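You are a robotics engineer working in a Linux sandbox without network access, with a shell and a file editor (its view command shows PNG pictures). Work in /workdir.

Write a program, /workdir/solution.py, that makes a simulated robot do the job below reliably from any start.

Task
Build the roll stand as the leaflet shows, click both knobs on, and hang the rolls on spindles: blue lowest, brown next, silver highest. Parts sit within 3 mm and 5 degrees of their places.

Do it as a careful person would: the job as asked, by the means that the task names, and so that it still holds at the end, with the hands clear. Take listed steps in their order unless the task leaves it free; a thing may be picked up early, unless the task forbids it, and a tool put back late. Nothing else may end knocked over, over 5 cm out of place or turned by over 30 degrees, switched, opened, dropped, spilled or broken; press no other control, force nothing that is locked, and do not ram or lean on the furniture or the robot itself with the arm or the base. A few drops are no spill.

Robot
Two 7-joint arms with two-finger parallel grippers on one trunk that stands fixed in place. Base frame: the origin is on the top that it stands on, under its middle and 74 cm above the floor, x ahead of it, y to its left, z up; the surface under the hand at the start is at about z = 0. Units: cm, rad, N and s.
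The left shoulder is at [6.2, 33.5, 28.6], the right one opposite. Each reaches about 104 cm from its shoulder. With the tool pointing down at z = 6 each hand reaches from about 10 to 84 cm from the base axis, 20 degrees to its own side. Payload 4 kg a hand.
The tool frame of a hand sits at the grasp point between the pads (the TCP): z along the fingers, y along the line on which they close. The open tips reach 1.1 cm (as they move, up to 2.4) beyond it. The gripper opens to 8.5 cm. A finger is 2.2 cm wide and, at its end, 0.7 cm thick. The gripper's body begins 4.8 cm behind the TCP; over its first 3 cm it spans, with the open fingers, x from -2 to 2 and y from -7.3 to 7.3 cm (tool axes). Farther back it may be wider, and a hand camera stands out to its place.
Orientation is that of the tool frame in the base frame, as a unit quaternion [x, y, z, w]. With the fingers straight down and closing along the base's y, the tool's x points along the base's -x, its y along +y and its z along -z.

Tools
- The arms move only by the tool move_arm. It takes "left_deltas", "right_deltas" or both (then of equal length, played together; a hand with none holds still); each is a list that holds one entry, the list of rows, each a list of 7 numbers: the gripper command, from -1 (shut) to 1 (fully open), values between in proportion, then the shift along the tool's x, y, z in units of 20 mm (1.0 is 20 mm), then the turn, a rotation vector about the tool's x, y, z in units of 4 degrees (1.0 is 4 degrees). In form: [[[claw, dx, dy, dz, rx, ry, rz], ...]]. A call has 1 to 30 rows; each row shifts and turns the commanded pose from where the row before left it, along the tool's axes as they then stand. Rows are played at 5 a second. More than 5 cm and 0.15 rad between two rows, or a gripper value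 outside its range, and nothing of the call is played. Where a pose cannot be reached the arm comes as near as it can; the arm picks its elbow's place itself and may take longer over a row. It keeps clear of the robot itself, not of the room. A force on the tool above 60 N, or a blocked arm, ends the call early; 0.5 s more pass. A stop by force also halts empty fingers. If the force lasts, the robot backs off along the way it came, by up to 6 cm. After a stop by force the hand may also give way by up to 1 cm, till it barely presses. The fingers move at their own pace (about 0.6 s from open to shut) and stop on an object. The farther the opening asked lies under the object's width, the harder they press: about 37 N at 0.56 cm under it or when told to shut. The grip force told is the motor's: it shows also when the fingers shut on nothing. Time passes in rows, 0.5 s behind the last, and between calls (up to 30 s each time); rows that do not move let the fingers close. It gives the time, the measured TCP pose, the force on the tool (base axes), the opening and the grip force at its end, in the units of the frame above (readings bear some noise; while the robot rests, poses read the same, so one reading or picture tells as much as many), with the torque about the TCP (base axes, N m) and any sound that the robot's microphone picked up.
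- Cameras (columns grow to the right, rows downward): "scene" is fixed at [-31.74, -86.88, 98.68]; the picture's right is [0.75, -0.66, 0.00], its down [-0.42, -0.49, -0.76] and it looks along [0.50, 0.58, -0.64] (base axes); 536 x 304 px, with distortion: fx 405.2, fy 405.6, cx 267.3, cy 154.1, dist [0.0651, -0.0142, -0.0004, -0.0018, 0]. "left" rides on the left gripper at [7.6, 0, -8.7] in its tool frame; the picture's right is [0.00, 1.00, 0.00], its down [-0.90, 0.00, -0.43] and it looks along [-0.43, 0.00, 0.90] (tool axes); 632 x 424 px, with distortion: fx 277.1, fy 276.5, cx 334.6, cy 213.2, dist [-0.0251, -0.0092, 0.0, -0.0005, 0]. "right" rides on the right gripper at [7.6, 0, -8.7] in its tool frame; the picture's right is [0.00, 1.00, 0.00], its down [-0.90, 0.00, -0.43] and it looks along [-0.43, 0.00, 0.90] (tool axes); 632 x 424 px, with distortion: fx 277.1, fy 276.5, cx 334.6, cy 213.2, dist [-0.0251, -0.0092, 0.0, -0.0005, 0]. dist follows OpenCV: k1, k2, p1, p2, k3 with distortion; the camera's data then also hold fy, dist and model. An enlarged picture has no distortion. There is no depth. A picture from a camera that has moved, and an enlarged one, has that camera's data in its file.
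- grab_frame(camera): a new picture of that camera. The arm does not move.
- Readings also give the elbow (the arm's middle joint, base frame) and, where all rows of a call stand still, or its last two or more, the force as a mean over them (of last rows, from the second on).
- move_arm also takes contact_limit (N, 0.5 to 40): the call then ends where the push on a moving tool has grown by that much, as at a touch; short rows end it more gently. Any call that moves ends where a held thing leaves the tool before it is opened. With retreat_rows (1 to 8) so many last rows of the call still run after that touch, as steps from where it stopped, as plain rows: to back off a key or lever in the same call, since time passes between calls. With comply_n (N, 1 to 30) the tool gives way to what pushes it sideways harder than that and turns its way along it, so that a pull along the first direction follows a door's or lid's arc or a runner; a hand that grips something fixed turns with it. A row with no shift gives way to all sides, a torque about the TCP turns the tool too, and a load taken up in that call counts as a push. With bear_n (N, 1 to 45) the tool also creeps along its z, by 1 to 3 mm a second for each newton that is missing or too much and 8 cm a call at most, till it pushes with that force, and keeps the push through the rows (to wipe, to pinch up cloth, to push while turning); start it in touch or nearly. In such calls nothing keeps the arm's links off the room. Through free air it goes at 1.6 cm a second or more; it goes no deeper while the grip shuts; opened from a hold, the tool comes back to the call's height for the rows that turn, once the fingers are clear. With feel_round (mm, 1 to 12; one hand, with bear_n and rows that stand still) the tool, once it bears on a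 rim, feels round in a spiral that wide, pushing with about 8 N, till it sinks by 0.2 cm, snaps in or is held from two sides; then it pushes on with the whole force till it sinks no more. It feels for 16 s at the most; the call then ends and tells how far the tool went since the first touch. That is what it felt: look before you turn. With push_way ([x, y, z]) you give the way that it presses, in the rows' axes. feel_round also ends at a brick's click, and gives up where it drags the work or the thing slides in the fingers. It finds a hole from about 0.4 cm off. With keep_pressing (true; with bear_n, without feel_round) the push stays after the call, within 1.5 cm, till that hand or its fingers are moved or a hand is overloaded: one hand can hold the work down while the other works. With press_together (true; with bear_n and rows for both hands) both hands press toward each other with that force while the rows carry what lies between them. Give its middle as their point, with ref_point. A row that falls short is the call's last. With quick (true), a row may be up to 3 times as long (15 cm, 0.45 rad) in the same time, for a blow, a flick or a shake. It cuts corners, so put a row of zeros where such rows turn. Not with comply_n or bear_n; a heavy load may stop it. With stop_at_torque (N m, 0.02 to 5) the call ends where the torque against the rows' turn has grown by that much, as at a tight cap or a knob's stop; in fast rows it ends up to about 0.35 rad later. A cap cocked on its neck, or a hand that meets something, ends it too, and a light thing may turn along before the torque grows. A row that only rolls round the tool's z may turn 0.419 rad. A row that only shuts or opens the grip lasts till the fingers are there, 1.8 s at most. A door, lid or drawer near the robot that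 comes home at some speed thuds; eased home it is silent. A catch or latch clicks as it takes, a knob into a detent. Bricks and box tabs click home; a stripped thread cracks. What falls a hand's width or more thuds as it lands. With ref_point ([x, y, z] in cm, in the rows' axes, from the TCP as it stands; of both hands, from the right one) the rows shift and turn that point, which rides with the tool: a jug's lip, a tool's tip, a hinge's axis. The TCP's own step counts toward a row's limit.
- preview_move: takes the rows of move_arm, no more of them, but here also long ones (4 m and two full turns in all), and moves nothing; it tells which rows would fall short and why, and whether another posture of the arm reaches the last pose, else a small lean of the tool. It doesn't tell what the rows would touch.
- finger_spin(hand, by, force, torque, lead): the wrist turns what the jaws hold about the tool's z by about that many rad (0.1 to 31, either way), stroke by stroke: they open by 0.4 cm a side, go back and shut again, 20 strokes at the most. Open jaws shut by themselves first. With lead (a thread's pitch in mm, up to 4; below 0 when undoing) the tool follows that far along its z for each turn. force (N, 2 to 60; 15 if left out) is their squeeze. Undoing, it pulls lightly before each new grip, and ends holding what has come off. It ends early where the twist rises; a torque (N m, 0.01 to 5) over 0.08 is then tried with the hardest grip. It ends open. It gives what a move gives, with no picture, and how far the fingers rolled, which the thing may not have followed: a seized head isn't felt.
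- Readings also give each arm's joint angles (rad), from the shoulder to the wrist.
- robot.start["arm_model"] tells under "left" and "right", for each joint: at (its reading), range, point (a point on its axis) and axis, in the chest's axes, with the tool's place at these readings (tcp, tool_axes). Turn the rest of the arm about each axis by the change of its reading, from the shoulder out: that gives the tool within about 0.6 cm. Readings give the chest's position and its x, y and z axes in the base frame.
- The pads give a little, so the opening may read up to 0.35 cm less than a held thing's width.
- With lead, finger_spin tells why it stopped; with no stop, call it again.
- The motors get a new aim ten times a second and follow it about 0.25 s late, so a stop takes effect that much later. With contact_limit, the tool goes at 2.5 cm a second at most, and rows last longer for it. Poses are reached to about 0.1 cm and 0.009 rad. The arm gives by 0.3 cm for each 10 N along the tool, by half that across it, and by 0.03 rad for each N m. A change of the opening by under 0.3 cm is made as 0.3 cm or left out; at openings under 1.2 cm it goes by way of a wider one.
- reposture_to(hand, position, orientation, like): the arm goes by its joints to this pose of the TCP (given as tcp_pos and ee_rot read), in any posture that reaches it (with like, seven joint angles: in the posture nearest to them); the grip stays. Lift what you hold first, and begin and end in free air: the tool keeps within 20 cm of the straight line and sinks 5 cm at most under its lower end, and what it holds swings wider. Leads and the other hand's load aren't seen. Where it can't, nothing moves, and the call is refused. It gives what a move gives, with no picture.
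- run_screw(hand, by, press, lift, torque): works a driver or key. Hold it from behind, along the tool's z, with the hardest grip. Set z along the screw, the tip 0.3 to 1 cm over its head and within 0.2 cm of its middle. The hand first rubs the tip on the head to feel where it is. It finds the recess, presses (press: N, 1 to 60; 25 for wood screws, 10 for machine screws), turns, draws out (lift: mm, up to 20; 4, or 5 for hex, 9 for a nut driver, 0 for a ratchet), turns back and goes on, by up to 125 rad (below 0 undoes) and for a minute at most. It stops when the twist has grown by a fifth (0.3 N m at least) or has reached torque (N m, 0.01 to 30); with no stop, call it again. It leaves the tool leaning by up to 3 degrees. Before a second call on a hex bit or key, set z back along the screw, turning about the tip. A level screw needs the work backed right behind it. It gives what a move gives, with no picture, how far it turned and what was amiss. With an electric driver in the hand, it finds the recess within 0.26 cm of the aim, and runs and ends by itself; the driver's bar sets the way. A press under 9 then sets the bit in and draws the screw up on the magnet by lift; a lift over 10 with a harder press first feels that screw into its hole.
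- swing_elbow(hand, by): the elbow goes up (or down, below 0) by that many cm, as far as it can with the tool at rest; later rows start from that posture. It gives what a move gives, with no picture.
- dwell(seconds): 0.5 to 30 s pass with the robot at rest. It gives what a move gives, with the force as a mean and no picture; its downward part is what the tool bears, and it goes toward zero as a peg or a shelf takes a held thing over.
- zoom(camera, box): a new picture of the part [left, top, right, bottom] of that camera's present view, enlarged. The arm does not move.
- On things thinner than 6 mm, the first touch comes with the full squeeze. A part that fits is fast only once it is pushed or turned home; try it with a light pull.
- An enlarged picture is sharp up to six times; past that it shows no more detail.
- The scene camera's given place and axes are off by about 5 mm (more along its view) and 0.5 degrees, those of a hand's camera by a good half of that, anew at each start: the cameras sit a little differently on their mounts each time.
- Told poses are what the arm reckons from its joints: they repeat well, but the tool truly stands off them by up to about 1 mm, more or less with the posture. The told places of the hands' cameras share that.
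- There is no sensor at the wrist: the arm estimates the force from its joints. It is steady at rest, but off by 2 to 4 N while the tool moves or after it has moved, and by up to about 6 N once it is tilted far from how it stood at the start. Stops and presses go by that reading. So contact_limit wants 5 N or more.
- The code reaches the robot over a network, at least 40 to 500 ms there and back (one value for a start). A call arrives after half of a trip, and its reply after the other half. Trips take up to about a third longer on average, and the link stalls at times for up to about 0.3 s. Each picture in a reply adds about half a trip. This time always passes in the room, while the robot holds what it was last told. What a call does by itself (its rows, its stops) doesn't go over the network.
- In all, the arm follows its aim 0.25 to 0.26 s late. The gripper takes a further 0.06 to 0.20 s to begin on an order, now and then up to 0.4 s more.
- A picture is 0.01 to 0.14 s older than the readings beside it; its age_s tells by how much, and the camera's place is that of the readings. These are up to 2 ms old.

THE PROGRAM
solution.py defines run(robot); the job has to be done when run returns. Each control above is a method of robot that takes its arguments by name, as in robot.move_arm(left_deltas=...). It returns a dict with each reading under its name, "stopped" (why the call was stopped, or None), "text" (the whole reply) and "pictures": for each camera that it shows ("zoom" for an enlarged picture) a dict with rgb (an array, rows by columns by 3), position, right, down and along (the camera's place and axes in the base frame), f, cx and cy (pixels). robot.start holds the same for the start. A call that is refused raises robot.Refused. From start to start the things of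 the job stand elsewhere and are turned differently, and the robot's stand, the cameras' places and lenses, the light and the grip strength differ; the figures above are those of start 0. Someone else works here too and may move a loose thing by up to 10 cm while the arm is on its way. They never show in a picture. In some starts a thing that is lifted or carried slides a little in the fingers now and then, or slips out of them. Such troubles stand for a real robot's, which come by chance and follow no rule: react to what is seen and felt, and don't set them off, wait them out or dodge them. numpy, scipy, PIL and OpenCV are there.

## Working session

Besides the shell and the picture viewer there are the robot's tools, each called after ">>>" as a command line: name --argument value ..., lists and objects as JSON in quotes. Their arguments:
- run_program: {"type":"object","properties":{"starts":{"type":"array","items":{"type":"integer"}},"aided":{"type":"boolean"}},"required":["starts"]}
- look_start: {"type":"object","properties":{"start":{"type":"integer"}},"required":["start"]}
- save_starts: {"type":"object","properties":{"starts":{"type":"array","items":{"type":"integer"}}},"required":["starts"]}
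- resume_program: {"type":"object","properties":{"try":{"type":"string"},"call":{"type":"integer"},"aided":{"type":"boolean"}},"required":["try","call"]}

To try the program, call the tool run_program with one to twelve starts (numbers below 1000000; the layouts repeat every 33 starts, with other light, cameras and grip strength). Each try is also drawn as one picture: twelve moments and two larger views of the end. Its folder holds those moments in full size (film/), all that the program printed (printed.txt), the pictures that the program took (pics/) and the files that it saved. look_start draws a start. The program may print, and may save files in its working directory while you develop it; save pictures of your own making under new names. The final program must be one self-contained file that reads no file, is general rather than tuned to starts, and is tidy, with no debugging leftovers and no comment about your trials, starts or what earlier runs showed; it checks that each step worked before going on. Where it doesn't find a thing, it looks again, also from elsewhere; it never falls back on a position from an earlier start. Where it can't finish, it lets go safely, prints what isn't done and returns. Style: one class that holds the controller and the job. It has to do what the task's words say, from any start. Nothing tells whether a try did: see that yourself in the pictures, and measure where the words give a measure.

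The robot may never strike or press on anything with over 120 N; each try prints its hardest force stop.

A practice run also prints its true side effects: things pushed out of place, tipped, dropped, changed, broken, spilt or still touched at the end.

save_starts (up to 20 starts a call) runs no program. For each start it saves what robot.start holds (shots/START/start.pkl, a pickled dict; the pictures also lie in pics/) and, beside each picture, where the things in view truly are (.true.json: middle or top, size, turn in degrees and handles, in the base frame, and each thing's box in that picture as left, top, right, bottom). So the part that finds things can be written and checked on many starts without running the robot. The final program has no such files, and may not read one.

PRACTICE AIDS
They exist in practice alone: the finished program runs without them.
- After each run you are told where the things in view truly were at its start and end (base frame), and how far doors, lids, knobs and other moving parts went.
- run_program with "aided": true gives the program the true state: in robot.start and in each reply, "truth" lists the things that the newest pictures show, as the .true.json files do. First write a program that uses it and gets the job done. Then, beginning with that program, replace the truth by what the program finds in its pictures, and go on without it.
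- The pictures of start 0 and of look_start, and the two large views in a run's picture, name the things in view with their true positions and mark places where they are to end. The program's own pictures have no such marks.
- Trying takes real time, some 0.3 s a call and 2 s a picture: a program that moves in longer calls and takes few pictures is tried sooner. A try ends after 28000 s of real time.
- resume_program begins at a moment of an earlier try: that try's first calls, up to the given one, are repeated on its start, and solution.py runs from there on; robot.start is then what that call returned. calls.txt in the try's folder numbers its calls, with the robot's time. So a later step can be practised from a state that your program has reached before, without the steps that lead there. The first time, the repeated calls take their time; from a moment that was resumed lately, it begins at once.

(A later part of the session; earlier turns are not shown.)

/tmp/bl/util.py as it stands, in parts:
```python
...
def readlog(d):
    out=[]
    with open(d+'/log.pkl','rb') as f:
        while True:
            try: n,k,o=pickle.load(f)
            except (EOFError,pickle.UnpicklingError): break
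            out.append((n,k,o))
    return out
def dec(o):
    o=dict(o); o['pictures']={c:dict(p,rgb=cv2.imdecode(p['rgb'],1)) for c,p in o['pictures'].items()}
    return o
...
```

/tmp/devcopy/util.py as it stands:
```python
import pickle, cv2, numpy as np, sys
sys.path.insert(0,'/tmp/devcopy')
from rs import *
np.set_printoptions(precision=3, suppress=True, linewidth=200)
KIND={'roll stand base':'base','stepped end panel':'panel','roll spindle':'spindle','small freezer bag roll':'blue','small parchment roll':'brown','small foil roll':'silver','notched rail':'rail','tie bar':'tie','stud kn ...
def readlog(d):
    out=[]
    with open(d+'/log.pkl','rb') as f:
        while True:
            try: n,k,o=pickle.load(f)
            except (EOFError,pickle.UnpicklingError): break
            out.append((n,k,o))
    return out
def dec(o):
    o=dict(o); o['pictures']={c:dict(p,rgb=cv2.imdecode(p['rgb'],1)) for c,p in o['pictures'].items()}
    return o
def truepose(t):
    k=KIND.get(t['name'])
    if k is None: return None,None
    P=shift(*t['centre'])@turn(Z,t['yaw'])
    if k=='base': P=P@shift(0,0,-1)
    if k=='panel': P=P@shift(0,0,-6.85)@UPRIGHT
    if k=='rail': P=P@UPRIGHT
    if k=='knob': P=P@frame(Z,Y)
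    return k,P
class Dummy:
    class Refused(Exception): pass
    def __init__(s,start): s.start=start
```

```bash
cd /workdir && ls runs/029_start270 runs/029_start270/film; ls runs/029_start270/pics | wc -l; cat dev/calls.py; cd dev; python3 calls.py 029_start270 440 530 2>&1 | cut -c1-250 | head -120
```

```text
runs/029_start270:
calls.txt
ck_0.pkl
ck_108.pkl
ck_135.pkl
ck_161.pkl
ck_202.pkl
ck_244.pkl
ck_325.pkl
ck_385.pkl
ck_42.pkl
ck_65.pkl
ck_88.pkl
film
film.png
log.pkl
pics
printed.txt
solution.py
verbose.txt

runs/029_start270/film:
00_0s.png
01_66s.png
02_135s.png
03_218s.png
04_349s.png
05_555s.png
06_787s.png
07_1085s.png
08_1360s.png
09_1697s.png
10_1992s.png
11_2407s.png
546
from util import *
d=sys.argv[1]; a,b=int(sys.argv[2]),int(sys.argv[3])
L=readlog('/workdir/runs/'+d)
for i,(n,k,o) in list(enumerate(L))[a:b]:
    if isinstance(o,str): print(i,n,'REFUSED',o[:200]); continue
    if n=='grab_frame': print(i,'pic',k['camera']); continue
    h='left' if 'left_deltas' in k or k.get('hand')=='left' else 'right'
    rows=np.array(k[h+'_deltas'][0]) if n=='move_arm' else np.zeros((0,7))
    opt={x:y for x,y in k.items() if 'deltas' not in x and n=='move_arm'}
    print(i,n[:4],h[0],len(rows),'g%.2f'%((rows[-1,0]+1)*4.25) if len(rows) else '',(rows[:,1:4].sum(0)*2).round(2),opt or '','t',o['t'],o[h+'_tcp_pos'],'F',o[h+'_force'],'w',o[h+'_grip_width'],o[h+'_grasp_force'],(o['stopped'] or '')[:70],o.get('heard',''))
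440 move l 1 g3.77 [0. 0. 0.]  t 964.5 [31.37, 45.87, 4.93] F [1.3, 0.3, 0.1] w 4.03 20.3  
441 move l 3 g3.77 [ 0.19  0.01 -2.09]  t 966.1 [31.41, 45.89, 7.04] F [0.5, 0.6, -2.4] w 4.03 19.9  
442 move l 3 g3.77 [ 0.45  0.02 -4.88]  t 967.4 [31.35, 45.9, 11.96] F [1.2, 0.2, -2.8] w 4.03 20.1  
443 pic left
444 move r 1 g3.40 [0. 0. 0.]  t 969.9 [43.94, -23.99, 29.94] F [-0.9, 0.4, -1.2] w 3.44 0.1  
445 move l 8 g3.77 [  7.54   2.75 -17.53]  t 972.4 [34.05, 52.34, 30.04] F [0.8, 1.1, -2.1] w 4.03 20.0  
446 move r 9 g3.40 [ -7.92 -12.29  19.36]  t 974.9 [29.97, -28.99, 10.93] F [-0.7, -1.0, -0.5] w 3.44 0.0  
447 pic right
448 move r 2 g3.40 [-0.14  0.01  1.88]  t 977.0 [29.82, -28.38, 9.15] F [1.6, -0.4, -1.8] w 3.44 0.2  
449 move r 11 g3.40 [ 0.05 -0.09  5.01] {'contact_limit': 10} t 979.9 [29.05, -26.18, 4.64] F [0.2, -1.3, 0.0] w 3.44 0.0  
450 move r 1 g0.00 [0. 0. 0.]  t 981.2 [29.06, -26.22, 4.67] F [0.2, -1.1, -0.3] w 1.57 40.8  
451 move r 3 g0.00 [ 0.88 -0.29 -1.89]  t 982.5 [29.06, -26.27, 6.79] F [0.2, -1.1, -1.9] w 1.57 41.1  
452 move r 3 g0.00 [ 2.04 -0.68 -4.4 ]  t 983.8 [29.07, -26.22, 11.72] F [-0.1, 0.4, -3.6] w 1.57 40.5  
453 pic right
454 move r 9 g0.00 [  6.52  12.76 -18.82]  t 988.6 [44.01, -23.95, 29.95] F [-1.4, -1.9, -2.6] w 1.57 40.8  
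455 move l 28 g3.77 [-2.34 29.78  3.74]  t 995.0 [34.05, 18.29, 26.21] F [1.5, 1.2, -2.0] w 4.03 19.8  
456 move r 8 g0.00 [ -4.22 -16.19  -5.52]  t 997.4 [27.69, -28.38, 36.13] F [0.9, -0.5, -1.3] w 1.57 40.2  
457 move r 5 g0.00 [-0.05  0.08  9.98]  t 999.1 [27.75, -24.12, 27.03] F [-0.5, -1.5, -0.6] w 1.57 41.2  
458 move r 8 g0.00 [19.37  0.33  9.01]  t 1001.6 [27.9, -2.75, 27.08] F [1.0, -0.7, -1.2] w 1.57 40.8  
459 pic left
460 pic right
461 pic left
462 pic right
463 move r 11 g0.00 [-19.17   6.25  -9.7 ]  t 1006.0 [34.32, -24.29, 27.77] F [-0.1, -1.0, -1.2] w 1.57 41.2  
464 move r 1 g0.00 [ 0.12 -0.02 -0.01]  t 1006.9 [34.3, -24.11, 27.91] F [-0.8, -1.7, -1.3] w 1.57 41.1  
465 move r 1 g0.00 [-0.1   0.    0.04]  t 1007.8 [34.34, -24.19, 27.82] F [-0.1, -0.7, -0.9] w 1.57 41.1  
466 pic left
467 move r 7 g0.00 [ 2.72 -0.04  1.28] {'contact_limit': 7} t 1010.2 [34.24, -21.16, 27.74] F [0.0, -1.0, -1.6] w 1.57 41.2  
468 pic left
469 move r 24 g0.00 [20.85  0.02  9.93] {'contact_limit': 8} t 1020.4 [34.05, 1.88, 27.28] F [0.9, -2.1, -1.7] w 1.57 41.0  
470 pic left
471 pic right
472 move r 1 g0.00 [ 0.21 -0.    0.1 ]  t 1022.0 [34.15, 2.13, 27.34] F [-0.6, -0.8, -1.7] w 1.57 40.5  
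473 move r 1 g2.20 [0. 0. 0.]  t 1023.6 [34.14, 2.11, 27.33] F [-0.2, -0.9, -1.1] w 2.24 0.1  
474 move r 3 g2.20 [ 0.   0.  -2.5]  t 1025.0 [34.11, 1.09, 29.56] F [-1.0, -0.1, -1.6] w 2.24 0.0  
475 move r 2 g2.20 [ 0.01  0.07 -4.55]  t 1026.1 [34.32, -0.72, 33.82] F [-1.1, -0.6, -1.7] w 2.24 0.1  
476 move r 10 g2.20 [-23.22 -12.57  -1.51]  t 1030.6 [21.93, -24.05, 30.02] F [0.2, 0.1, -0.5] w 2.24 0.0  
477 move l 20 g3.77 [-12.49  -5.21   8.7 ]  t 1035.3 [27.18, 28.98, 15.39] F [2.8, 0.7, -1.1] w 4.03 19.9  
478 pic left
479 move l 2 g3.77 [ 0.2  -0.4   2.99]  t 1037.1 [27.39, 27.9, 12.58] F [1.2, -0.3, -1.0] w 4.03 19.8  
480 move l 1 g3.77 [-0.08 -0.05  0.01]  t 1038.0 [27.29, 27.98, 12.54] F [2.1, -0.1, -2.1] w 4.03 20.0  
481 move l 1 g3.77 [0.03 0.03 0.  ]  t 1038.9 [27.3, 27.98, 12.53] F [2.3, -0.2, -1.7] w 4.03 19.7  
482 pic left
483 move l 1 g3.77 [0.02 0.03 0.07]  t 1040.5 [27.26, 27.97, 12.49] F [2.0, 0.0, -1.5] w 4.03 20.5  
484 move l 14 g3.77 [ 0.05 -1.46  2.97] {'contact_limit': 7} t 1044.0 [27.3, 27.83, 9.27] F [0.6, 1.3, -1.4] w 4.03 20.1  
485 pic left
486 move l 1 g4.70 [0. 0. 0.]  t 1045.8 [27.31, 27.84, 9.3] F [0.4, 1.2, -0.3] w 4.72 0.1  
487 move l 3 g4.70 [ 0.   0.  -2.5]  t 1047.1 [27.4, 28.99, 11.52] F [2.6, -0.6, -0.7] w 4.72 0.1  
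488 move l 2 g4.70 [ 0.03  0.03 -4.5 ]  t 1048.4 [27.64, 30.93, 15.54] F [2.2, 0.0, -0.9] w 4.72 0.0  
489 pic left
490 move l 16 g4.70 [-2.99  5.71 -7.9 ]  t 1052.9 [29.4, 25.9, 24.73] F [1.6, 0.1, -1.5] w 4.72 0.0  
491 pic left
492 move l 1 g4.70 [-0.04 -0.24  0.03]  t 1054.9 [29.11, 25.82, 24.68] F [2.3, 0.1, -0.7] w 4.72 0.1  
493 pic left
494 move l 1 g8.50 [0. 0. 0.]  t 1057.3 [29.1, 25.81, 24.68] F [2.4, 0.1, -0.7] w 8.51 0.0  
495 move r 1 g8.50 [0. 0. 0.]  t 1058.9 [21.95, -24.03, 29.97] F [-0.2, 0.6, -0.5] w 8.51 0.1  
496 move l 8 g8.50 [ 1.82 -3.16 -5.67]  t 1061.3 [25.74, 26.91, 30.53] F [2.2, 1.1, -1.8] w 8.51 0.1  
497 pic left
498 move l 15 g8.50 [-0.48  7.68 -0.04]  t 1065.4 [33.7, 24.56, 30.52] F [-0.3, -0.4, -1.1] w 8.51 0.1  
499 pic left
500 move l 4 g8.50 [ 2.24 -4.55  4.27]  t 1069.3 [33.83, 29.86, 26.59] F [0.9, -1.1, -0.5] w 8.51 0.0  
501 pic left
502 move l 15 g8.50 [-0.36 -6.74 -0.03]  t 1073.4 [26.54, 31.87, 26.55] F [0.6, 0.6, -0.6] w 8.51 0.0  
503 pic left
504 move l 4 g8.50 [-4.05  0.15  3.  ]  t 1080.7 [28.47, 28.75, 23.04] F [0.8, 0.3, -1.0] w 8.51 0.1  
505 pic left
506 move l 15 g8.50 [-0.05  2.9  -0.02]  t 1084.8 [31.61, 28.05, 23.06] F [1.0, -1.2, -1.1] w 8.51 0.2  
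507 pic left
508 move l 4 g8.50 [ 3.32 -0.28 -3.1 ]  t 1086.8 [33.95, 29.72, 26.59] F [0.9, -0.7, -1.2] w 8.51 0.1  
509 pic left
510 move l 15 g8.50 [-0.34 -6.75 -0.02]  t 1090.9 [26.75, 31.67, 26.59] F [1.7, 0.0, -0.7] w 8.51 0.0  
511 pic left
512 move l 1 g8.50 [-0.81 -0.24  1.84]  t 1103.2 [26.79, 31.03, 24.64] F [1.0, 0.8, 0.2] w 8.51 0.0  
513 pic left
514 move l 15 g8.50 [-0.27  6.05 -0.07]  t 1107.2 [33.25, 29.41, 24.65] F [0.1, 0.0, -1.2] w 8.51 0.1  
515 pic left
516 move l 11 g8.50 [ 10.22 -27.56  -4.74]  t 1128.5 [15.94, 50.75, 33.03] F [3.4, -0.1, -0.8] w 8.51 0.1  
517 pic left
518 move r 5 g8.50 [-7.97  0.01 -0.01]  t 1130.9 [21.97, -32.07, 30.03] F [0.8, -0.7, -1.6] w 8.51 0.1  
519 repo l 0  [0. 0. 0.]  t 1136.7 [18.01, 8.81, 32.87] F [1.8, 0.0, -0.7] w 8.51 0.1  
520 pic left
521 move r 9 g8.50 [-21.35  -2.91  -8.04]  t 1139.6 [14.39, -52.85, 32.94] F [1.9, 0.5, -0.1] w 8.51 0.1  
522 pic right
523 move l 14 g8.50 [32.43 16.49  9.7 ]  t 1143.9 [34.06, 42.32, 30.03] F [1.6, -2.1, 0.0] w 8.51 0.0  
524 move r 14 g8.50 [33.8  -6.52 16.87]  t 1147.5 [18.17, -17.11, 32.85] F [1.7, -2.4, -1.0] w 8.51 0.1  
525 pic right
526 move l 6 g8.50 [ 7.37  7.9  -1.69]  t 1149.8 [41.94, 49.2, 32.85] F [2.3, -0.3, -0.6] w 8.51 0.0  
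527 pic left
528 move r 9 g8.50 [ 2.18 23.8   1.04]  t 1152.8 [41.99, -14.79, 32.85] F [-0.1, -0.2, -0.9] w 8.51 0.1  
529 pic right
```

```bash
cd /workdir && ls runs/029_start270/pics | sed -n 300,380p | tr '\n' ' '; cat mont.py; cat dev/util.py | head -40
```

```text
589_left.png 591_left.json 591_left.png 593_left.json 593_left.png 595_left.json 595_left.png 597_left.json 597_left.png 599_left.json 599_left.png 602_left.json 602_left.png 605_left.json 605_left.png 607_right.json 607_right.png 610_right.json 610_right.png 612_left.json 612_left.png 614_right.json 614_right.png 616_left.json 616_left.png 618_left.json 618_left.png 621_right.json 621_right.png 623_right.json 623_right.png 636_left.json 636_left.png 638_left.json 638_left.png 640_right.json 640_right.png 642_right.json 642_right.png 644_right.json 644_right.png 647_right.json 647_right.png 650_left.json 650_left.png 652_left.json 652_left.png 654_right.json 654_right.png 657_right.json 657_right.png 659_left.json 659_left.png 661_right.json 661_right.png 663_left.json 663_left.png 665_left.json 665_left.png 670_left.json 670_left.png 672_left.json 672_left.png 675_right.json 675_right.png 677_right.json 677_right.png 679_right.json 679_right.png 681_right.json 681_right.png 683_left.json 683_left.png 685_left.json 685_left.png 687_right.json 687_right.png 690_right.json 690_right.png 692_left.json 692_left.png import sys,cv2,numpy as np,os
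# mont.py out cols scale files...   (env R=1 turns by 180 deg)
out,cols,sc=sys.argv[1],int(sys.argv[2]),float(sys.argv[3])
ims=[cv2.imread(f) for f in sys.argv[4:]]
if os.environ.get('R'): ims=[cv2.rotate(i,cv2.ROTATE_180) for i in ims]
if os.environ.get('G'): ims=[(255*(i/255.)**float(os.environ['G'])).astype(np.uint8) for i in ims]
ims=[cv2.resize(i,None,fx=sc,fy=sc,interpolation=cv2.INTER_CUBIC if sc>1 else cv2.INTER_AREA) for i in ims]
h=max(i.shape[0] for i in ims);w=max(i.shape[1] for i in ims)
rows=(len(ims)+cols-1)//cols
M=np.zeros((rows*h,cols*w,3),np.uint8)
for k,(i,f) in enumerate(zip(ims,sys.argv[4:])):
    i=i.copy();cv2.putText(i,f.split('/')[-1][:-4],(3,14),0,0.5,(0,255,255),1)
    M[k//cols*h:k//cols*h+i.shape[0],k%cols*w:k%cols*w+i.shape[1]]=i
cv2.imwrite(out,M)
import pickle, cv2, numpy as np, sys
sys.path.insert(0,'/workdir/dev')
from rs import *
np.set_printoptions(precision=3, suppress=True, linewidth=200)
KIND={'roll stand base':'base','stepped end panel':'panel','roll spindle':'spindle','small freezer bag roll':'blue','small parchment roll':'brown','small foil roll':'silver','notched rail':'rail','tie bar':'tie','stud knob':'knob'}
def readlog(d):
    out=[]
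    with open(d+'/log.pkl','rb') as f:
        while True:
            try: n,k,o=pickle.load(f)
            except (EOFError,pickle.UnpicklingError): break
            out.append((n,k,o))
    return out
def dec(o):
    o=dict(o); o['pictures']={c:dict(p,rgb=cv2.imdecode(p['rgb'],1)) for c,p in o['pictures'].items()}
    return o
def truepose(t):
    k=KIND.get(t['name'])
    if k is None: return None,None
    P=shift(*t['centre'])@turn(Z,t['yaw'])
    if k=='base': P=P@shift(0,0,-1)
    if k=='panel': P=P@shift(0,0,-6.85)@UPRIGHT
    if k=='rail': P=P@UPRIGHT
    if k=='knob': P=P@frame(Z,Y)
    return k,P
class Dummy:
    class Refused(Exception): pass
    def __init__(s,start): s.start=start
```

```bash
cd /workdir && P=runs/029_start270/pics; ls $P | grep png | awk -F_ '$1>=455 && $1<=516' | tr '\n' ' '; python3 mont.py /tmp/m1.png 3 0.8 $(ls $P/*.png | awk -F/ '{split($NF,a,"_"); if (a[1]>=460 && a[1]<=494) print}' | tail -12)
```

```text
458_left.png 469_left.png 471_left.png 473_left.png 475_left.png 477_left.png 480_left.png 483_left.png 490_left.png 495_right.png 501_right.png 507_left.png 508_right.png 509_left.png 510_right.png 514_left.png 516_left.png 
```

```bash
cd /workdir/dev && python3 - <<'EOF'
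from util import *
L=readlog('/workdir/runs/029_start270')
import os
os.makedirs('/tmp/q',exist_ok=True)
for i in [459,460,466,468,470,471,478,482,485,489,491,493]:
    o=dec(L[i][2])
    for c,p in o['pictures'].items():
        cv2.imwrite(f'/tmp/q/{i}_{c}.png',p['rgb'][...,::-1])
EOF
cd /workdir; python3 mont.py /tmp/m1.png 3 0.9 /tmp/q/*.png
```

```text
(no output)
```

View /tmp/m1.png

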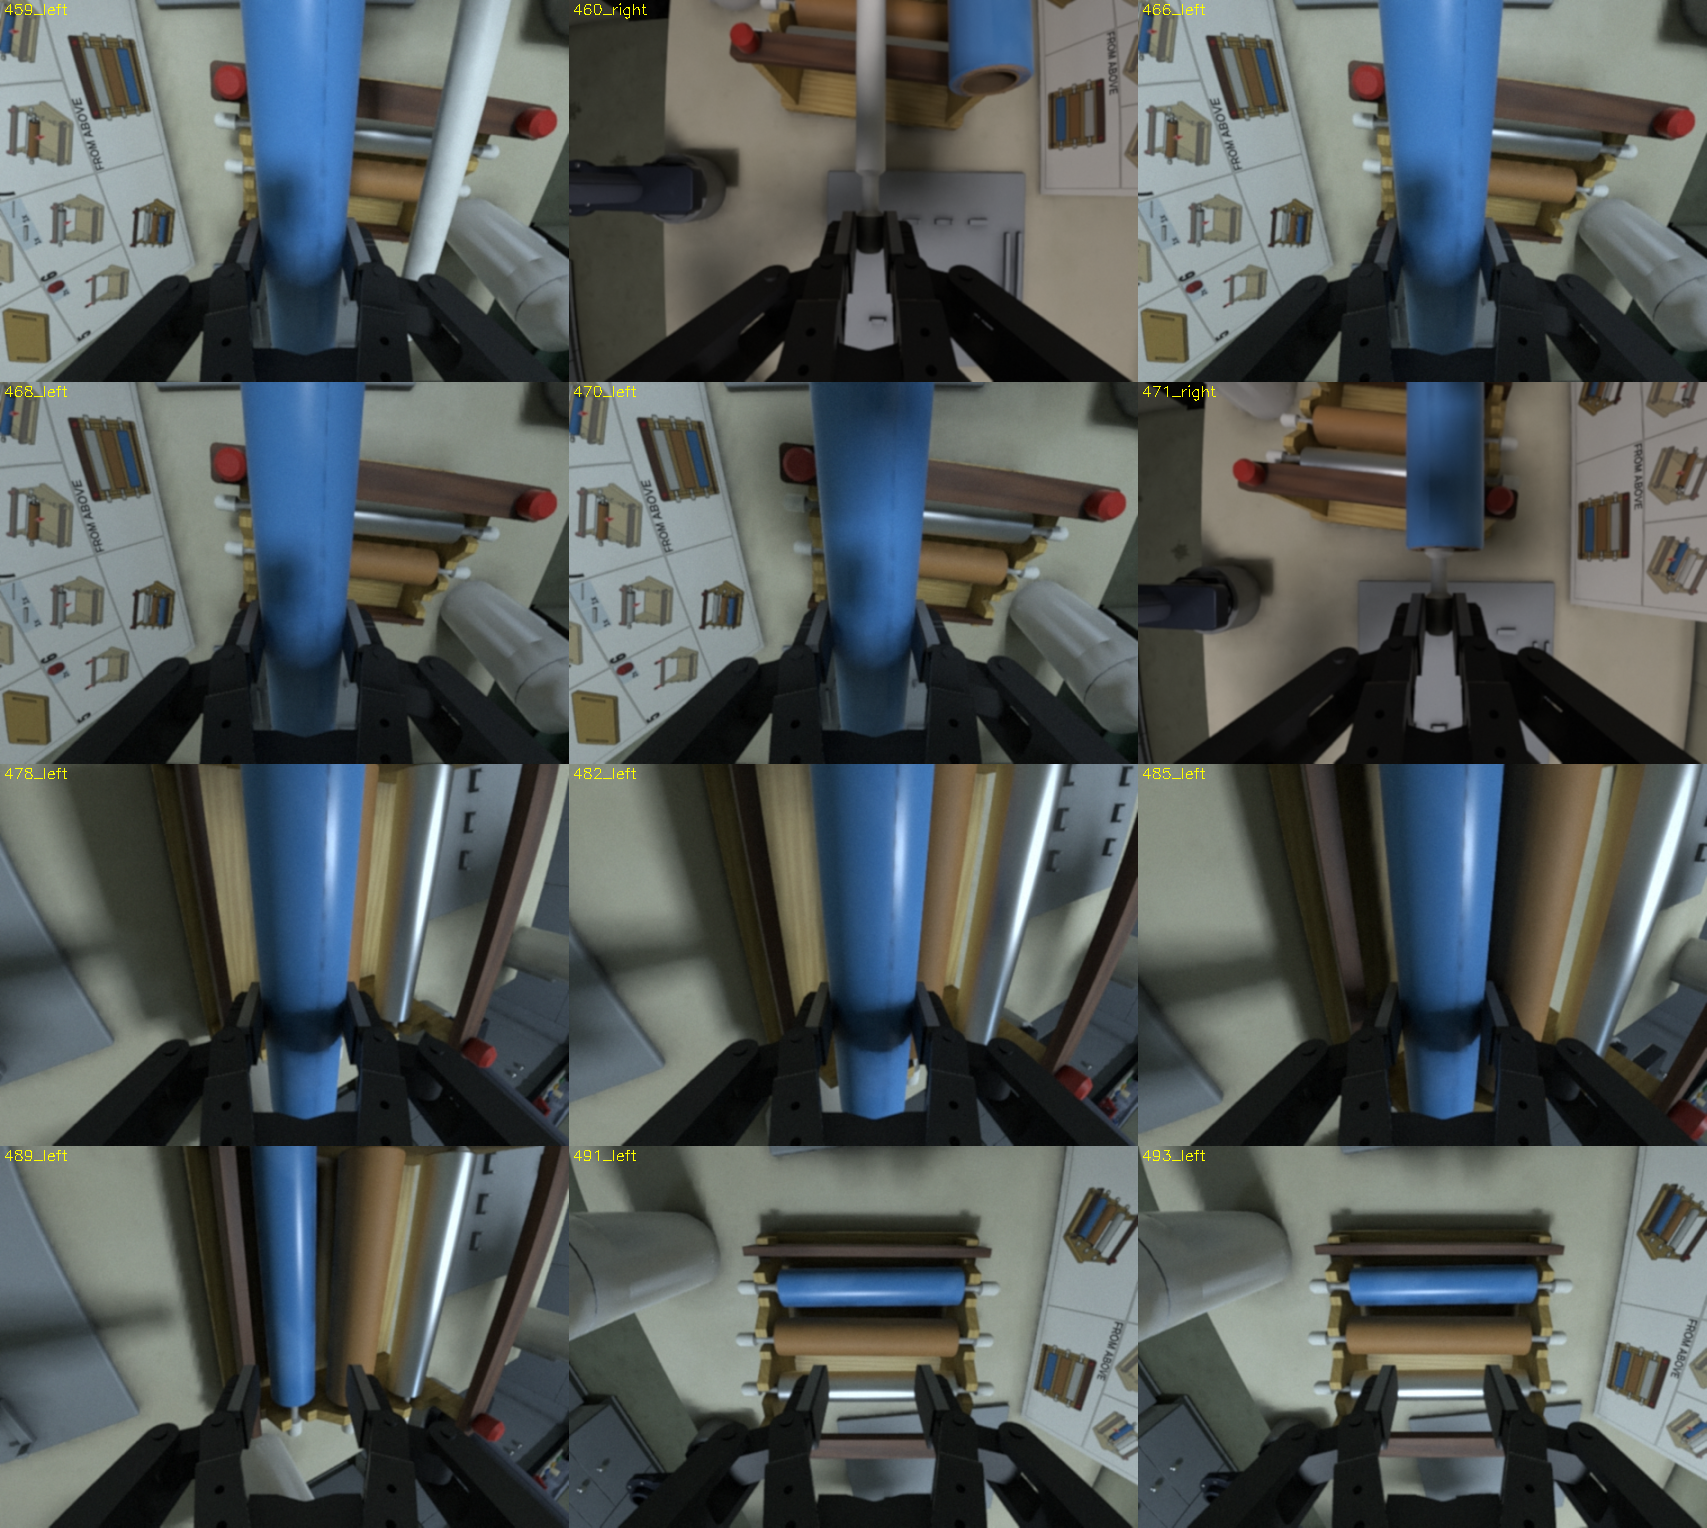

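```bash
cd /workdir && cat dev/p3_vision.py dev/p4_survey.py
```

```text
    # ------------------------------------------------------------ seeing

    def look(self, hand):
        return self.new_view(hand, self.robot.grab_frame(camera=hand)["pictures"][hand])

    def new_view(self, hand, picture):
        told = self.tool[hand] @ self.camera[hand]
        view = Record(hand=hand, told=told, pose=told @ self.mount[hand], dist=picture.get("dist", np.zeros(5)),
                      focal=np.array([picture["f"], picture.get("fy", picture["f"])]),
                      centre=np.array([picture["cx"], picture["cy"]]),
                      image=cv2.GaussianBlur(np.float32(picture["rgb"]), (0, 0), 0.6))
        view.screen = self.robot_depths(view)
        tints = np.log(cv2.GaussianBlur(view.image, (0, 0), 0.7) + 2)
        view.tints = np.dstack([tints[..., 0] - tints[..., 1], tints[..., 2] - tints[..., 1], tints[..., 1]])
        if hand not in self.white:
            self.white[hand] = self.bench_tint(view)
        view.tints -= np.float32([*self.white[hand][:2], np.percentile(view.tints[::4, ::4, 2], 80)])
        return view

    def robot_depths(self, view):
        """At a quarter of the picture's size, how far off the robot itself blocks the view."""
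        rows, columns = np.indices(np.array(view.image.shape[:2]) // 4 + 1)
        flat = (4 * np.dstack([columns, rows]) - view.centre) / view.focal
        rays = np.float32(unit(np.dstack([flat * (1 - view.dist[0] * np.sum(flat ** 2, -1, keepdims=True)), np.ones(rows.shape)])))
        depths = np.full(rows.shape, 1000, np.float32)
        other = OTHER[view.hand]
        body = hand_balls(round(self.width[other], 1))
        body = body[body[:, 3] > 1]
        balls = np.vstack([self.trunk_balls(), carried(self.tool[other], body)]
                          + [self.arm_balls(hand, self.joints[hand]) for hand in HANDS])
        for centre, radius in zip(moved(inverse(view.pose), balls[:, :3]), balls[:, 3]):
            if centre[2] > 0 and norm(centre) > radius + 2:
                depths[rays @ np.float32(centre) > np.sqrt(centre @ centre - radius ** 2)] = centre[2]
        for hand in HANDS:
            palm = (1.7, [(3.4, -4.8), (3.4, -8.0), (0, -8.0), (0, -4.8)])
            for (half, corners), side in itertools.product(finger_pieces(round(self.width[hand], 1)) + [palm], (-1, 1)):
                corners = np.array([(x, side * y, z) for y, z in corners for x in (-half, half)])
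                pixels, away = project(view, moved(self.tool[hand], corners))
                if away.min() > 0.5:
                    cv2.fillConvexPoly(depths, cv2.convexHull(np.int32(np.clip(pixels * 4, -1e5, 1e5))), 0.0, shift=4)
        return cv2.erode(depths, np.ones((3, 3)))

    @staticmethod
    def bench_tint(view):
        """The commonest light and nearly neutral tint where the bench top lies in the view."""
        points = np.array(list(itertools.product(np.arange(0, 50, 1.5), np.arange(-55, 55, 1.5), [0.0])))
        pixels, depths = project(view, points)
        tints = sample(view.tints, pixels)[in_sight(view, pixels, depths)]
        tints = tints[norm(tints[:, :2] - [0.08, -0.11]) < 0.22]
        tints = tints[tints[:, 2] > np.percentile(tints[:, 2], 55)]
        near = norm((tints[:, None] - tints) / [0.03, 0.04, 0.2]) < 1
        return np.median(tints[near[np.argmax(near.sum(1))]], 0)

    @staticmethod
    def body(parts, spread, axes=None):
        """Parts that move as one, with their leeway along and about the given axes (else the bench's, turned with the part)."""
        if axes is None:
            pose = parts[0].pose
            ahead = pose[:3, 0] if abs(pose[2, 0]) < 0.7 else pose[:3, 1]
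            axes = shift(*moved(pose, parts[0].shape.middle)) @ turn(Z, heading(ahead))
        return Record(parts=parts, spread=np.array(spread, float), axes=axes, went=np.zeros(6),
                      places=[inverse(axes) @ part.pose for part in parts])

    def traces(self, body, view, leeway):
        """For each part of the body that shows, its edges and the colour steps within the leeway of them."""
        for part in body.parts:
            edges = outline(part, view, self.parts.values())
            if len(edges.points) > 3:
                reach = np.clip(np.percentile(norm(leverage(edges, body.axes) * leeway), 80) * 2.5 + 3, 4, 45)
                yield edges, steps_across(view, edges, part.shape.colour, int(reach))

    @staticmethod
    def nudge(body, step):
        body.went = gap(body.axes, body.axes @ motion(body.went) @ motion(step))
        for part, place in zip(body.parts, body.places):
            part.pose = body.axes @ motion(body.went) @ place

    @staticmethod
    def stacked(traces):
        """Offsets, weights and pixels per cm of all traces together."""
        most = max(places.shape[1] for _, (places, _) in traces)
        return ([np.vstack([np.pad(steps[k], ((0, 0), (0, most - steps[k].shape[1]))) for _, steps in traces]) for k in (0, 1)]
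                + [np.concatenate([norm(edges.gain) for edges, _ in traces])])

    def snap(self, body, views, guesses=30):
        """Brings a body from anywhere within its leeway roughly onto its edges."""
        traces = [trace for view in views for trace in self.traces(body, view, body.spread)]
        if traces:
            slopes = np.vstack([leverage(edges, body.axes) for edges, _ in traces])
            firsts = np.random.default_rng(0).normal(size=(guesses, 6)) * body.spread * np.linspace(0, 1.3, guesses)[:, None]
            blur = 0.35 * np.median(norm(slopes * body.spread) / self.stacked(traces)[2])
            some = slice(None, None, len(slopes) // 400 + 1)
            self.nudge(body, align(slopes[some], *[rows[some] for rows in self.stacked(traces)], firsts, -body.went,
                                   body.spread, blur * 0.7 ** np.arange(9)))

    def fit(self, bodies, views, loose=(), mounts=False, blurs=(0.15, 0.04)):
        """Lays the bodies exactly on their edges; loose views, and if asked the cameras' mounts, may give as well."""
        spread = np.concatenate([body.spread for body in bodies] + [[0.07] * 3 + [0.07] * 3] * len(loose)
                                + [[0.25, 0.25, 0.45] + [0.35] * 3] * 2 * mounts)
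        given = np.zeros((len(loose), 6))
        for blur in blurs:
            traces, slopes = [], []
            for (b, body), view in itertools.product(enumerate(bodies), views):
                for edges, steps in self.traces(body, view, np.r_[[blur] * 3, 0, 0, 0]):
                    rows = np.zeros((len(edges.points), len(spread) // 6, 6))
                    rows[:, b] = leverage(edges, body.axes @ motion(body.went))
                    columns = [len(bodies) + k for k, other in enumerate(loose) if other is view]
                    rows[:, columns + [HANDS.index(view.hand) - 2] * mounts] = -leverage(edges, view.pose)[:, None]
                    traces.append((edges, steps))
                    slopes.append(rows.reshape(len(rows), -1))
            if not traces:
                return
            went = np.concatenate([body.went for body in bodies] + list(given)
                                  + [gap(np.eye(4), self.mount[hand]) for hand in HANDS] * mounts)
            step = align(np.vstack(slopes), *self.stacked(traces), np.zeros((1, len(spread))), -went, spread,
                         blur * 0.7 ** np.arange(7)).reshape(-1, 6)
            for body, part_step in zip(bodies, step):
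                self.nudge(body, part_step)
            given += step[len(bodies):len(bodies) + len(loose)]
            for hand, mount_step in zip(HANDS * mounts, step[-2:]):
                self.mount[hand] = self.mount[hand] @ motion(mount_step)
            for view in views:
                view.pose = view.told @ self.mount[view.hand]
            for view, offset in zip(loose, given):
                view.pose = view.pose @ motion(offset)

    def match(self, part, views, claims=None):
        """How well the part shows on all its sides where it is thought to be (0 to 1), and how many cm of edge are in sight."""
        hits, counts = np.zeros(8), np.zeros(8)
        for k, view in enumerate(views):
            edges = outline(part, view, self.parts.values())
            if len(edges.points) > 3:
                places, weights = steps_across(view, edges, part.shape.colour, 4)
                width = np.hypot(1.0, 0.05 * norm(edges.gain))[:, None]
                hit = np.max(weights * np.exp(-0.5 * (places / width) ** 2), 1)
                if claims:
                    hit *= 1 - 0.7 * sample(claims[k], edges.pixels)
                outward = edges.gain @ self.body([part], 0).axes[:3, :3]
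                sides = np.rint(np.arctan2(outward[:, 1], outward[:, 0]) * 4 / np.pi).astype(int) % 8
                hits += np.bincount(sides, hit * np.where(edges.rim, 1.0, 0.3), 8)
                counts += np.bincount(sides, np.where(edges.rim, 1.0, 0.3), 8)
        return (np.sum(np.sqrt(hits)) / (np.sum(np.sqrt(counts)) + 1)) ** 2, counts.sum() * part.shape.step

    def claimed(self, view, but):
        """A mask of the edges in the view that belong to known parts."""
        mask = np.zeros(view.image.shape[:2], np.float32)
        for part in self.parts.values():
            if part is not but:
                edges = outline(part, view, [other for other in self.parts.values() if other is not but])
                along = edges.across[:, ::-1] * [1, -1] * norm(edges.gain)[:, None] * part.shape.step / 2
                cv2.polylines(mask, list(np.int32(np.rint(np.stack([edges.pixels - along, edges.pixels + along], 1)))), False, 1.0, 2)
        return mask

    def plan_view(self, part, views, cells, height):
        """Seen from above at this height: where the part's colour shows, and how strong and which way the edges run."""
        points = np.dstack([cells, np.full(cells.shape[:2], height)])
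        total, count = np.zeros((3,) + cells.shape[:2], np.float32), np.zeros(cells.shape[:2], np.float32)
        for view in views:
            pixels, depths = project(view, points)
            taken = np.max([hull(view, moved(other.pose, other.shape.points)) for other in self.parts.values()
                            if other is not part and other.shape.colour != "grey"] + [hull(view, np.zeros((0, 3)))], 0)
            free = in_sight(view, pixels, depths) & (sample(cv2.dilate(taken, np.ones((5, 5))), pixels) < 0.5)
            tints = sample(cv2.blur(view.tints, (2, 2)), pixels)
            total += free * np.array([likeness(tints, part.shape.colour), *edge_field(tints * [2, 2, 1], 0.06)])
            count += free
        total[0] += 0.1 * (0.2 + 0.7 * total[0].sum() / (count.sum() + 1))
        return total / (count + 0.1)

    def candidates(self, part, rest, views, area, count):
        """The poses in the area at which the part, resting this way, gets the most votes from the views."""
        cells = np.dstack(np.meshgrid(*[np.arange(low - 18, high + 18, CELL) for low, high in area]))
        size = [fft.next_fast_len(n) for n in cells.shape[:2]]
        heights = moved(rest, part.shape.points)[:, 2]
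        layers = np.linspace(heights.min(), heights.max(), 5 if np.ptp(heights) > 6 else 2)
        half = int(part.shape.radius / CELL) + 6
        patch = np.dstack(np.meshgrid(*[CELL / 3 * np.arange(-3 * half - 1, 3 * half + 2)] * 2))
        yaws = np.arange(0, 360 if part.kind == "panel" else 180, max(3, 30 / part.shape.radius))
        votes = np.zeros((len(yaws), *size), np.float32)

        def tally(fields, kernels):
            return fft.irfft2(np.sum(fields * np.conj(fft.rfft2(np.float32(kernels), size)), 0), size)

        for low, high in zip(layers, layers[1:]):
            fields = fft.rfft2(self.plan_view(part, views, cells, (low + high) / 2), size)
            foot = np.float32(np.any([distance(part.shape, moved(inverse(rest), np.dstack([patch, np.full(patch.shape[:2], z)]))) < 0.05
                                      for z in np.linspace(low + 0.15, high - 0.15, 5)], 0))
            for k, yaw in enumerate(yaws):
                turned = cv2.warpAffine(foot, cv2.getRotationMatrix2D([3 * half + 1] * 2, -yaw, 1), foot.shape)
                inside = cv2.resize(turned, [2 * half + 1] * 2, interpolation=cv2.INTER_AREA)
                ring = cv2.dilate(inside, np.ones((7, 7))) - inside
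                votes[k] += tally(fields[:1], [inside / inside.sum() - 0.6 * ring / ring.sum()])
                if len(layers) == 2:
                    facing = np.rint((np.degrees(np.arctan2(*np.gradient(inside))) - yaw) / 90) % 4
                    sides = [edge_field(inside[..., None], 0.3) * (facing == side) for side in range(4)]
                    votes[k] += (sum(np.sqrt(np.maximum(tally(fields[1:], side), 0)) for side in sides)
                                 / sum(np.sqrt(np.hypot(*side).sum()) for side in sides)) ** 2
        votes = np.roll(votes, (half, half), (1, 2))[:, :cells.shape[0], :cells.shape[1]]
        votes[:, np.any((cells < np.transpose(area)[0]) | (cells > np.transpose(area)[1]), -1)] = -9
        poses = []
        for _ in range(count):
            k, row, column = np.unravel_index(np.argmax(votes), votes.shape)
            poses.append(shift(*cells[row, column]) @ turn(Z, yaws[k]) @ rest)
            alike = abs(np.sin(np.radians(yaws - yaws[k]) * 180 / (yaws[-1] + yaws[1]))) < 1.5 / part.shape.radius
            votes[alike] -= 9 * (norm(cells - cells[row, column]) < 2.2)
        return poses

    def free_space(self, part, area):
        """A function that tells, to a cm, how far points are from the bench and all else that this part could rest on."""
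        low, high = np.c_[np.transpose(area) + [[-15], [15]], (-2, 28)].astype(int)
        cells = np.indices(high - low).transpose(1, 2, 3, 0) + low
        things = self.obstacles(HANDS[0], [part], alone=True).things
        free = np.min([cells @ normal - offset for normal, offset in self.limits]
                      + [norm(cells[..., :2] - arm.points[0, :2]) - 4.8 for arm in self.arms.values()]
                      + [distance(thing.shape, moved(inverse(thing.pose), cells)) for thing in things], 0)
        return lambda points: free[tuple(np.moveaxis(np.clip(np.rint(points).astype(int), low, high - 1) - low, -1, 0))]

    def stray_edges(self, part, view, claim):
        """The view's edge field near the part's colour, without what belongs to known parts, the robot or the room."""
        bench = BENCH[np.all([BENCH @ normal >= offset for normal, offset in self.limits], 0)]
        known = np.max([claim, cv2.resize(view.screen, claim.shape[::-1]) < 999, 0.8 - 0.8 * hull(view, bench)]
                       + [hull(view, moved(fixture.pose, fixture.shape.points)) for fixture in self.fixtures], 0)
        weight = (1 - cv2.dilate(known, np.ones((5, 5)))) * (0.1 + cv2.dilate(likeness(view.tints, part.shape.colour), np.ones((5, 5))))
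        return np.float32(edge_field(view.tints * [2, 2, 1], 0.06) * weight).transpose(1, 2, 0)

    def tumbles(self, part, views, claims, area, count):
        """The poses in the area that fit the stray edges best, for a part that may have come to rest in any way."""
        random, many, size = np.random.default_rng(0), 30000, part.shape.radius
        fields = [self.stray_edges(part, view, claim) for view, claim in zip(views, claims)]
        free, corners = self.free_space(part, area), random.choice(part.shape.points, 40) - part.shape.middle
        angles = np.c_[random.uniform(0, 360, many), random.laplace(0, 12, (many, 2)) + [0, 180] * random.integers(2, size=(many, 1))]
        turns = Rotation.from_euler("ZYX", angles, degrees=True)
        lowest = np.min(turns.as_matrix()[:, 2] @ corners.T, 1)
        middles = np.c_[random.uniform(*np.transpose(area), (many, 2)), random.exponential(2.0, many) - lowest]
        for blur, kept in ((7, 500), (7, 400), (5, 300), (5, 200), (3.5, 150), (2.5, 100), (2.5, 60), (1.8, 50), (1.8, count)):
            clear = free(middles[:, None] + corners @ turns.as_matrix().transpose(0, 2, 1)).min(1)
            scores = (sketch_match(part.kind, middles, turns, views, [blur * cv2.GaussianBlur(field, (0, 0), blur) for field in fields])
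                      / (1 + (np.where(clear < 0, clear, clear / 2) / (1 + blur / 7)) ** 4))
            best = unlike(middles, turns, np.argsort(-scores), 2 + size / 4, size, kept)
            strays = random.normal(size=(2, 30, len(best), 3)) * blur / 7 * np.linspace(0, 1.5, 30)[:, None, None]
            strays[0] += strays[0][..., :1] * size / 6 * turns[best].apply(X)
            middles = (middles[best] + strays[0]).reshape(-1, 3)
            turns = Rotation.from_rotvec(strays[1].reshape(-1, 3) / size * 1.3) * turns[np.tile(best, 30)]
        return [frame(*axes.T[:2], middle) @ shift(*-part.shape.middle) for middle, axes in zip(middles[:count], turns[:count].as_matrix())]

    def find(self, part, views, rests, area):
        """Looks for the part all over the area, and next to its like in the rack; gives the match at the best place."""
        claims = [self.claimed(view, part) for view in views]
        guesses = [(pose, spread) for rest, spread in rests
                   for pose in self.candidates(part, rest, views, area, {"panel": 10, "silver": 16}.get(part.kind, 4))]
        guesses += [(other.pose @ shift(z=side * RACK_PITCH) @ turn(Y, flip), rests[0][1]) for other in self.parts.values()
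                    if other is not part and other.kind == part.kind == "panel" for side in (1, -1) for flip in (0, 180)]
        if part.lost:
            spins = {"rail": (0, 90, 180, 270), "tie": (0, 90)}.get(part.kind, (0,))
            guesses += [(pose @ turn(X, spin), TUMBLED) for pose in self.tumbles(part, views, claims, area, 12) for spin in spins]
        if part.lost and part.kind == "spindle":
            guesses += [guess for roll in map(self.parts.get, SEATS) if roll.hold and not roll.lost for guess in in_roll(roll)]
        return self.best_guess(part, views, guesses, claims)

    def best_guess(self, part, views, guesses, claims=None):
        """Leaves the part where it matches best near these poses, each within its leeway; gives that match."""
        found = []
        for part.pose, spread in guesses:
            self.snap(self.body([part], spread), views, 80)
            self.snap(self.body([part], 0.6 * np.array(spread)), views, 80 if part.lost else 30)
            score, seen = self.match(part, views, claims)
            score *= min(1.0, seen / part.shape.radius / 2.5) * (not self.overlaps(part))
            found.append((score * (0.7 if part.lost and self.floats(part) else 1.0), score, part.pose))
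        _, score, part.pose = max(found, key=lambda item: item[0])
        return score

    def gaps(self, part, trays):
        """For each other part, with or without the trays, how far this one's points are from it."""
        points = moved(part.pose, part.shape.points)
        return [distance(other.shape, moved(inverse(other.pose), points)) for other in self.parts.values()
                if other is not part and (trays or other.shape.colour != "grey")]

    def overlaps(self, part):
        """Whether the part would reach deep into the bench or into another part."""
        return moved(part.pose, part.shape.points)[:, 2].min() < -0.7 or any(np.mean(gaps < -0.1) > 0.12 for gaps in self.gaps(part, False))

    def floats(self, part):
        return np.min([moved(part.pose, part.shape.points)[:, 2], *self.gaps(part, True)]) > 0.5

    # ------------------------------------------------------------ finding the parts

    def glance(self, hand, target, reach, lean=0.0, yaws=(-90, -60, -120, -30, -150, 90, 150, 30)):
        """A view of the target from above, in a list that is empty if the hand cannot get there."""
        if self.visit(hand, [viewpoint(target, reach + more, yaw, lean) for more in (0, 5) for yaw in yaws]):
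            return [self.look(hand)]
        return []

    def lookouts(self):
        """Further places to look from: hand and point of the bench."""
        wall = -self.limits[2][1]
        return [("left", (16, min(wall - 14, 54), 0)), ("left", (18, 12, 0)), ("right", (16, -50, 0)), ("right", (18, -14, 0)),
                ("left", (42, wall - 26, 0)), ("right", (42, wall - 90, 0))]

    def views_of(self, spot, reach):
        """Two views of a spot from different sides, by an empty hand if there is one."""
        yaws, views = (-60, -150, -30, -120, -90, 180, 0, 150, 30, 120, 60, 90), []
        poses = [viewpoint(spot, reach + more, yaw, lean) for lean, more, yaw in itertools.product((18, 40, -10), (0, 6), yaws)]
        for hand in sorted(HANDS, key=lambda side: norm(self.arms[side].points[0, :3] - spot) + 100 * len(self.holds[side])):
            while len(views) < 2 and self.visit(hand, poses):
                views.append(self.look(hand))
                poses = [pose for pose in poses if angle(moved(pose, CAMERA) - spot, views[0].pose[:3, 3] - spot) > 22]
        return views

    def locate(self, part, views, rests, area, lookouts):
        """Finds a part, and gives its match; until it is sure it takes more views, of the likeliest place and then from the lookouts."""
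        score = self.find(part, views, rests, area)
        if score < SURE[part.kind]:
            views += self.views_of(part.pose[:3, 3] * [1, 1, 0], 36)
            while (score := self.find(part, views, rests, area)) < SURE[part.kind] and lookouts:
                views += self.glance(*lookouts.pop(0), 44)
        print(part.name, round(score, 2), part.pose[:3, 3].round(1))  # DEV
        return score

    def examine(self, part):
        """Looks closely at a loose part, to tell exactly where it rests, and a knob on which end or side."""
        views, found = self.views_of(part.pose[:3, 3], 18 + part.shape.radius), []
        rolling = 3.0 * X * (part.kind in ("panel", "rail", "tie"))
        self.snap(self.body([part], LOOSE + np.r_[0, 0, 0, rolling]), views, 80)
        for part.pose in [shift(*part.pose[:3, 3]) @ stance for stance in STANCES] if part.kind == "knob" else [part.pose]:
            body = self.body([part], np.r_[0.2, 0.2, 0.3, rolling + (0.1, 1.0, 10 / part.shape.radius)])
            self.snap(body, views)
            self.fit([body], views)
            found.append((self.match(part, views)[0], part.pose))
        score, part.pose = max(found, key=lambda item: item[0])
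        print(" examine", part.name, len(views), np.array([s for s, _ in found]), part.pose[:3, 3], part.pose[:3, 0])  # DEV
        if part.kind == "knob":
            if self.wrong_way_round(part, views):
                part.pose = part.pose @ turn(Z, 180)
            if abs(rise := min(KNOB_LEVELS - part.pose[2, 3], key=abs)) < 0.5 or not part.strayed:
                part.pose = shift(z=rise) @ part.pose

    @staticmethod
    def wrong_way_round(knob, views):
        """Whether the views show the knob's bore, which is dark, where its top is thought to be, or the top for the bore."""
        votes = 0.0
        for view in views:
            facing = unit(moved(inverse(knob.pose), view.pose[:3, 3]))[0]
            rings = np.array([np.c_[np.full(18, np.sign(facing) * KNOB_HEIGHT / 2), circle(radius, (0, 0))] for radius in (0.3, 0.76)])
            inner, outer = sample(view.image[..., 0], project(view, moved(knob.pose, rings))[0])
            dark = np.percentile(inner, 25) < 0.45 * np.median(outer)
            print("  bore %.2f %.2f" % (facing, np.percentile(inner, 25) / np.median(outer)), end="")  # DEV
            votes += (facing if dark else -facing) * (abs(facing) > 0.5)
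        return votes > 0

    def discover(self, name, views, area, lookouts):
        """Finds a part that is not known yet."""
        kind = name.rstrip(" 123")
        part = self.new_part(kind, np.eye(4), name)
        if self.locate(part, views, RESTS[kind], area, lookouts) < 0.7 * SURE[kind]:
            raise Trouble(f"the {name} is nowhere to be seen")
        self.parts[name] = part
        return part

    def survey(self):
        """Finds all parts, and how the cameras sit on the hands."""
        views, near, self.parts, self.fixtures = [], [], {}, [self.new_part("mast foot", np.eye(4))]
        self.limits = [(Z, 19.0), (-X, -62.0), (-Y, -max(50.0, self.robot.start["left_tcp_pos"][1] + 9))]
        for hand, side in (("left", 1), ("right", -1)):
            views += self.glance(hand, (26, 29 * side, 0), 52, yaws=(-35, -60, -10, -90))
        base = self.discover("base", views, [(15, 50), (-30, 40)], [("right", (32, -10, 0)), ("left", (32, 15, 0))])
        middle = base.pose[:3, 3] + BASE_TOP * Z
        self.limits[2] = (-Y, -middle[1] - 56)
        for hand, side in (("right", -1), ("left", 1)):
            near += self.glance(hand, middle, 33, 15, (-60, -40, -80)) + self.glance(hand, middle, 34, 5, (-170, -150, 170, -125))
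            views += self.glance(hand, (35, middle[1] + 32 * side, 0), 47, yaws=(-150, -125, -100, 180))
        self.snap(self.body([base], FLAT), near)
        base.pose = levelled(base.pose)
        self.fit([self.body([base], STILL)], views + near, views + near, mounts=True, blurs=(0.6, 0.4, 0.2, 0.1))
        lookouts, bench = self.lookouts(), [(1, 52), (middle[1] - 62, middle[1] + 62)]
        for name in ("tie", "rail", "spindle 1", "spindle 2", "spindle 3", "blue", "brown", "panel 1", "panel 2"):
            self.discover(name, views, bench, lookouts)
        racked = [part for part in self.parts.values() if part.kind not in SEATS]
        for part in racked:
            rest = RESTS[part.kind][0][0]
            part.pose = levelled(part.pose @ inverse(rest)) @ rest
        self.fit([self.body([part], STILL) for part in racked], views + near, views + near, mounts=True, blurs=(0.3, 0.15, 0.05))
        for name, side in (("left tray", 1), ("right tray", -1)):
            tray = self.discover(name, views, [(22, 45), sorted(middle[1] + side * np.array([20, 52]))], [])
            tray.pose = tray.pose @ turn(Z, -90 * round(heading(tray.pose[:3, 0]) / 90))
        for name in ("knob 1", "knob 2", "silver"):
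            self.discover(name, views, bench, lookouts)
        self.mark_out(views + near)
        for name in ("silver", "blue", "brown", "knob 1", "knob 2"):
            self.examine(self.parts[name])

    def mark_out(self, views):
        """Reckons where the walls are from the trays, and finds the leaflet; where that does not show, its whole row is kept clear."""
        left, right = (self.parts[name].pose[:3, 3] for name in ("left tray", "right tray"))
        middle, leaflet = (left[1] + right[1]) / 2, self.new_part("leaflet", np.eye(4))
        self.limits = [(Z, 0.0), (-X, -right[0] - 38), (-Y, -max(middle + 56, left[1] + 21))]
        guesses = [(shift(right[0] + x, middle + y), (1.0, 1.5, 0.1, 0.1, 0.3, 1.0)) for x in (15.5, 17.5) for y in range(-9, 10, 3)]
        if self.best_guess(leaflet, views, guesses) > SURE["leaflet"]:
            leaflet.pose = shift(x=-0.4) @ levelled(leaflet.pose)
            self.fixtures.append(leaflet)
        else:
            face = unit(np.array([-26.5, 0, 19.3]))
            self.limits.append((face, face[0] * (right[0] + 15)))
        print("leaflet", len(self.fixtures), leaflet.pose[:3, 3])  # DEV

    def find_again(self, part):
        """Looks for a part that has been moved or has fallen, round where it last was and then all over the bench.

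        The walls are only reckoned with a margin, so they give way a little to a part that lies in it.
        """
        last, spot, wall = part.pose, part.pose[:3, 3] * [1, 1, 0], -self.limits[2][1]
        views, rests = self.views_of(spot, 38), RESTS[part.kind] + FALLEN[part.kind]
        if last[2, 3] < 6:
            rests.append((inverse(levelled(last)) @ last, (0.8, 0.8, 0.8, 4.0, 4.0, 2.5)))
        if self.locate(part, views, rests, [(at - 24, at + 24) for at in spot[:2]], []) < SURE[part.kind]:
            views += [view for lookout in self.lookouts() for view in self.glance(*lookout, 44)]
            if self.locate(part, views, rests, [(1, 60), (wall - 118, wall)], []) < 0.7 * SURE[part.kind]:
                part.pose = last
                raise Trouble(f"the {part.name} is nowhere to be seen")
        part.lost, part.strayed = False, True
        self.examine(part)
        points = moved(part.pose, part.shape.points)
        self.limits[1:] = [(normal, np.clip(np.min(points @ normal) - 0.1, offset - 2.5, offset)) for normal, offset in self.limits[1:]]

    def find_stand(self):
        """Looks at the stand from above, and all round for it if it has been moved."""
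        base = self.parts["base"]
        last, parts = base.pose, self.parts
        views, found = self.views_of(last[:3, 3] + BASE_TOP * Z, 40), []
        self.parts = {name: part for name, part in parts.items() if part.place is None}
        self.find(base, views, RESTS["base"], [(at - 14, at + 14) for at in last[:2, 3]])
        self.parts = parts
        for base.pose in (last, base.pose @ turn(Z, 180 * (angle(base.pose[:3, 0], last[:3, 0]) > 90))):
            stand = self.stand()
            self.snap(stand, views)
            self.fit([stand], views)
            found.append((self.match(base, views)[0], base.pose))
        score, base.pose = max(found, key=lambda item: item[0])
        print("stand", round(score, 2), gap(last, base.pose))  # DEV
        self.stand()
        self.stand_checked = True
```

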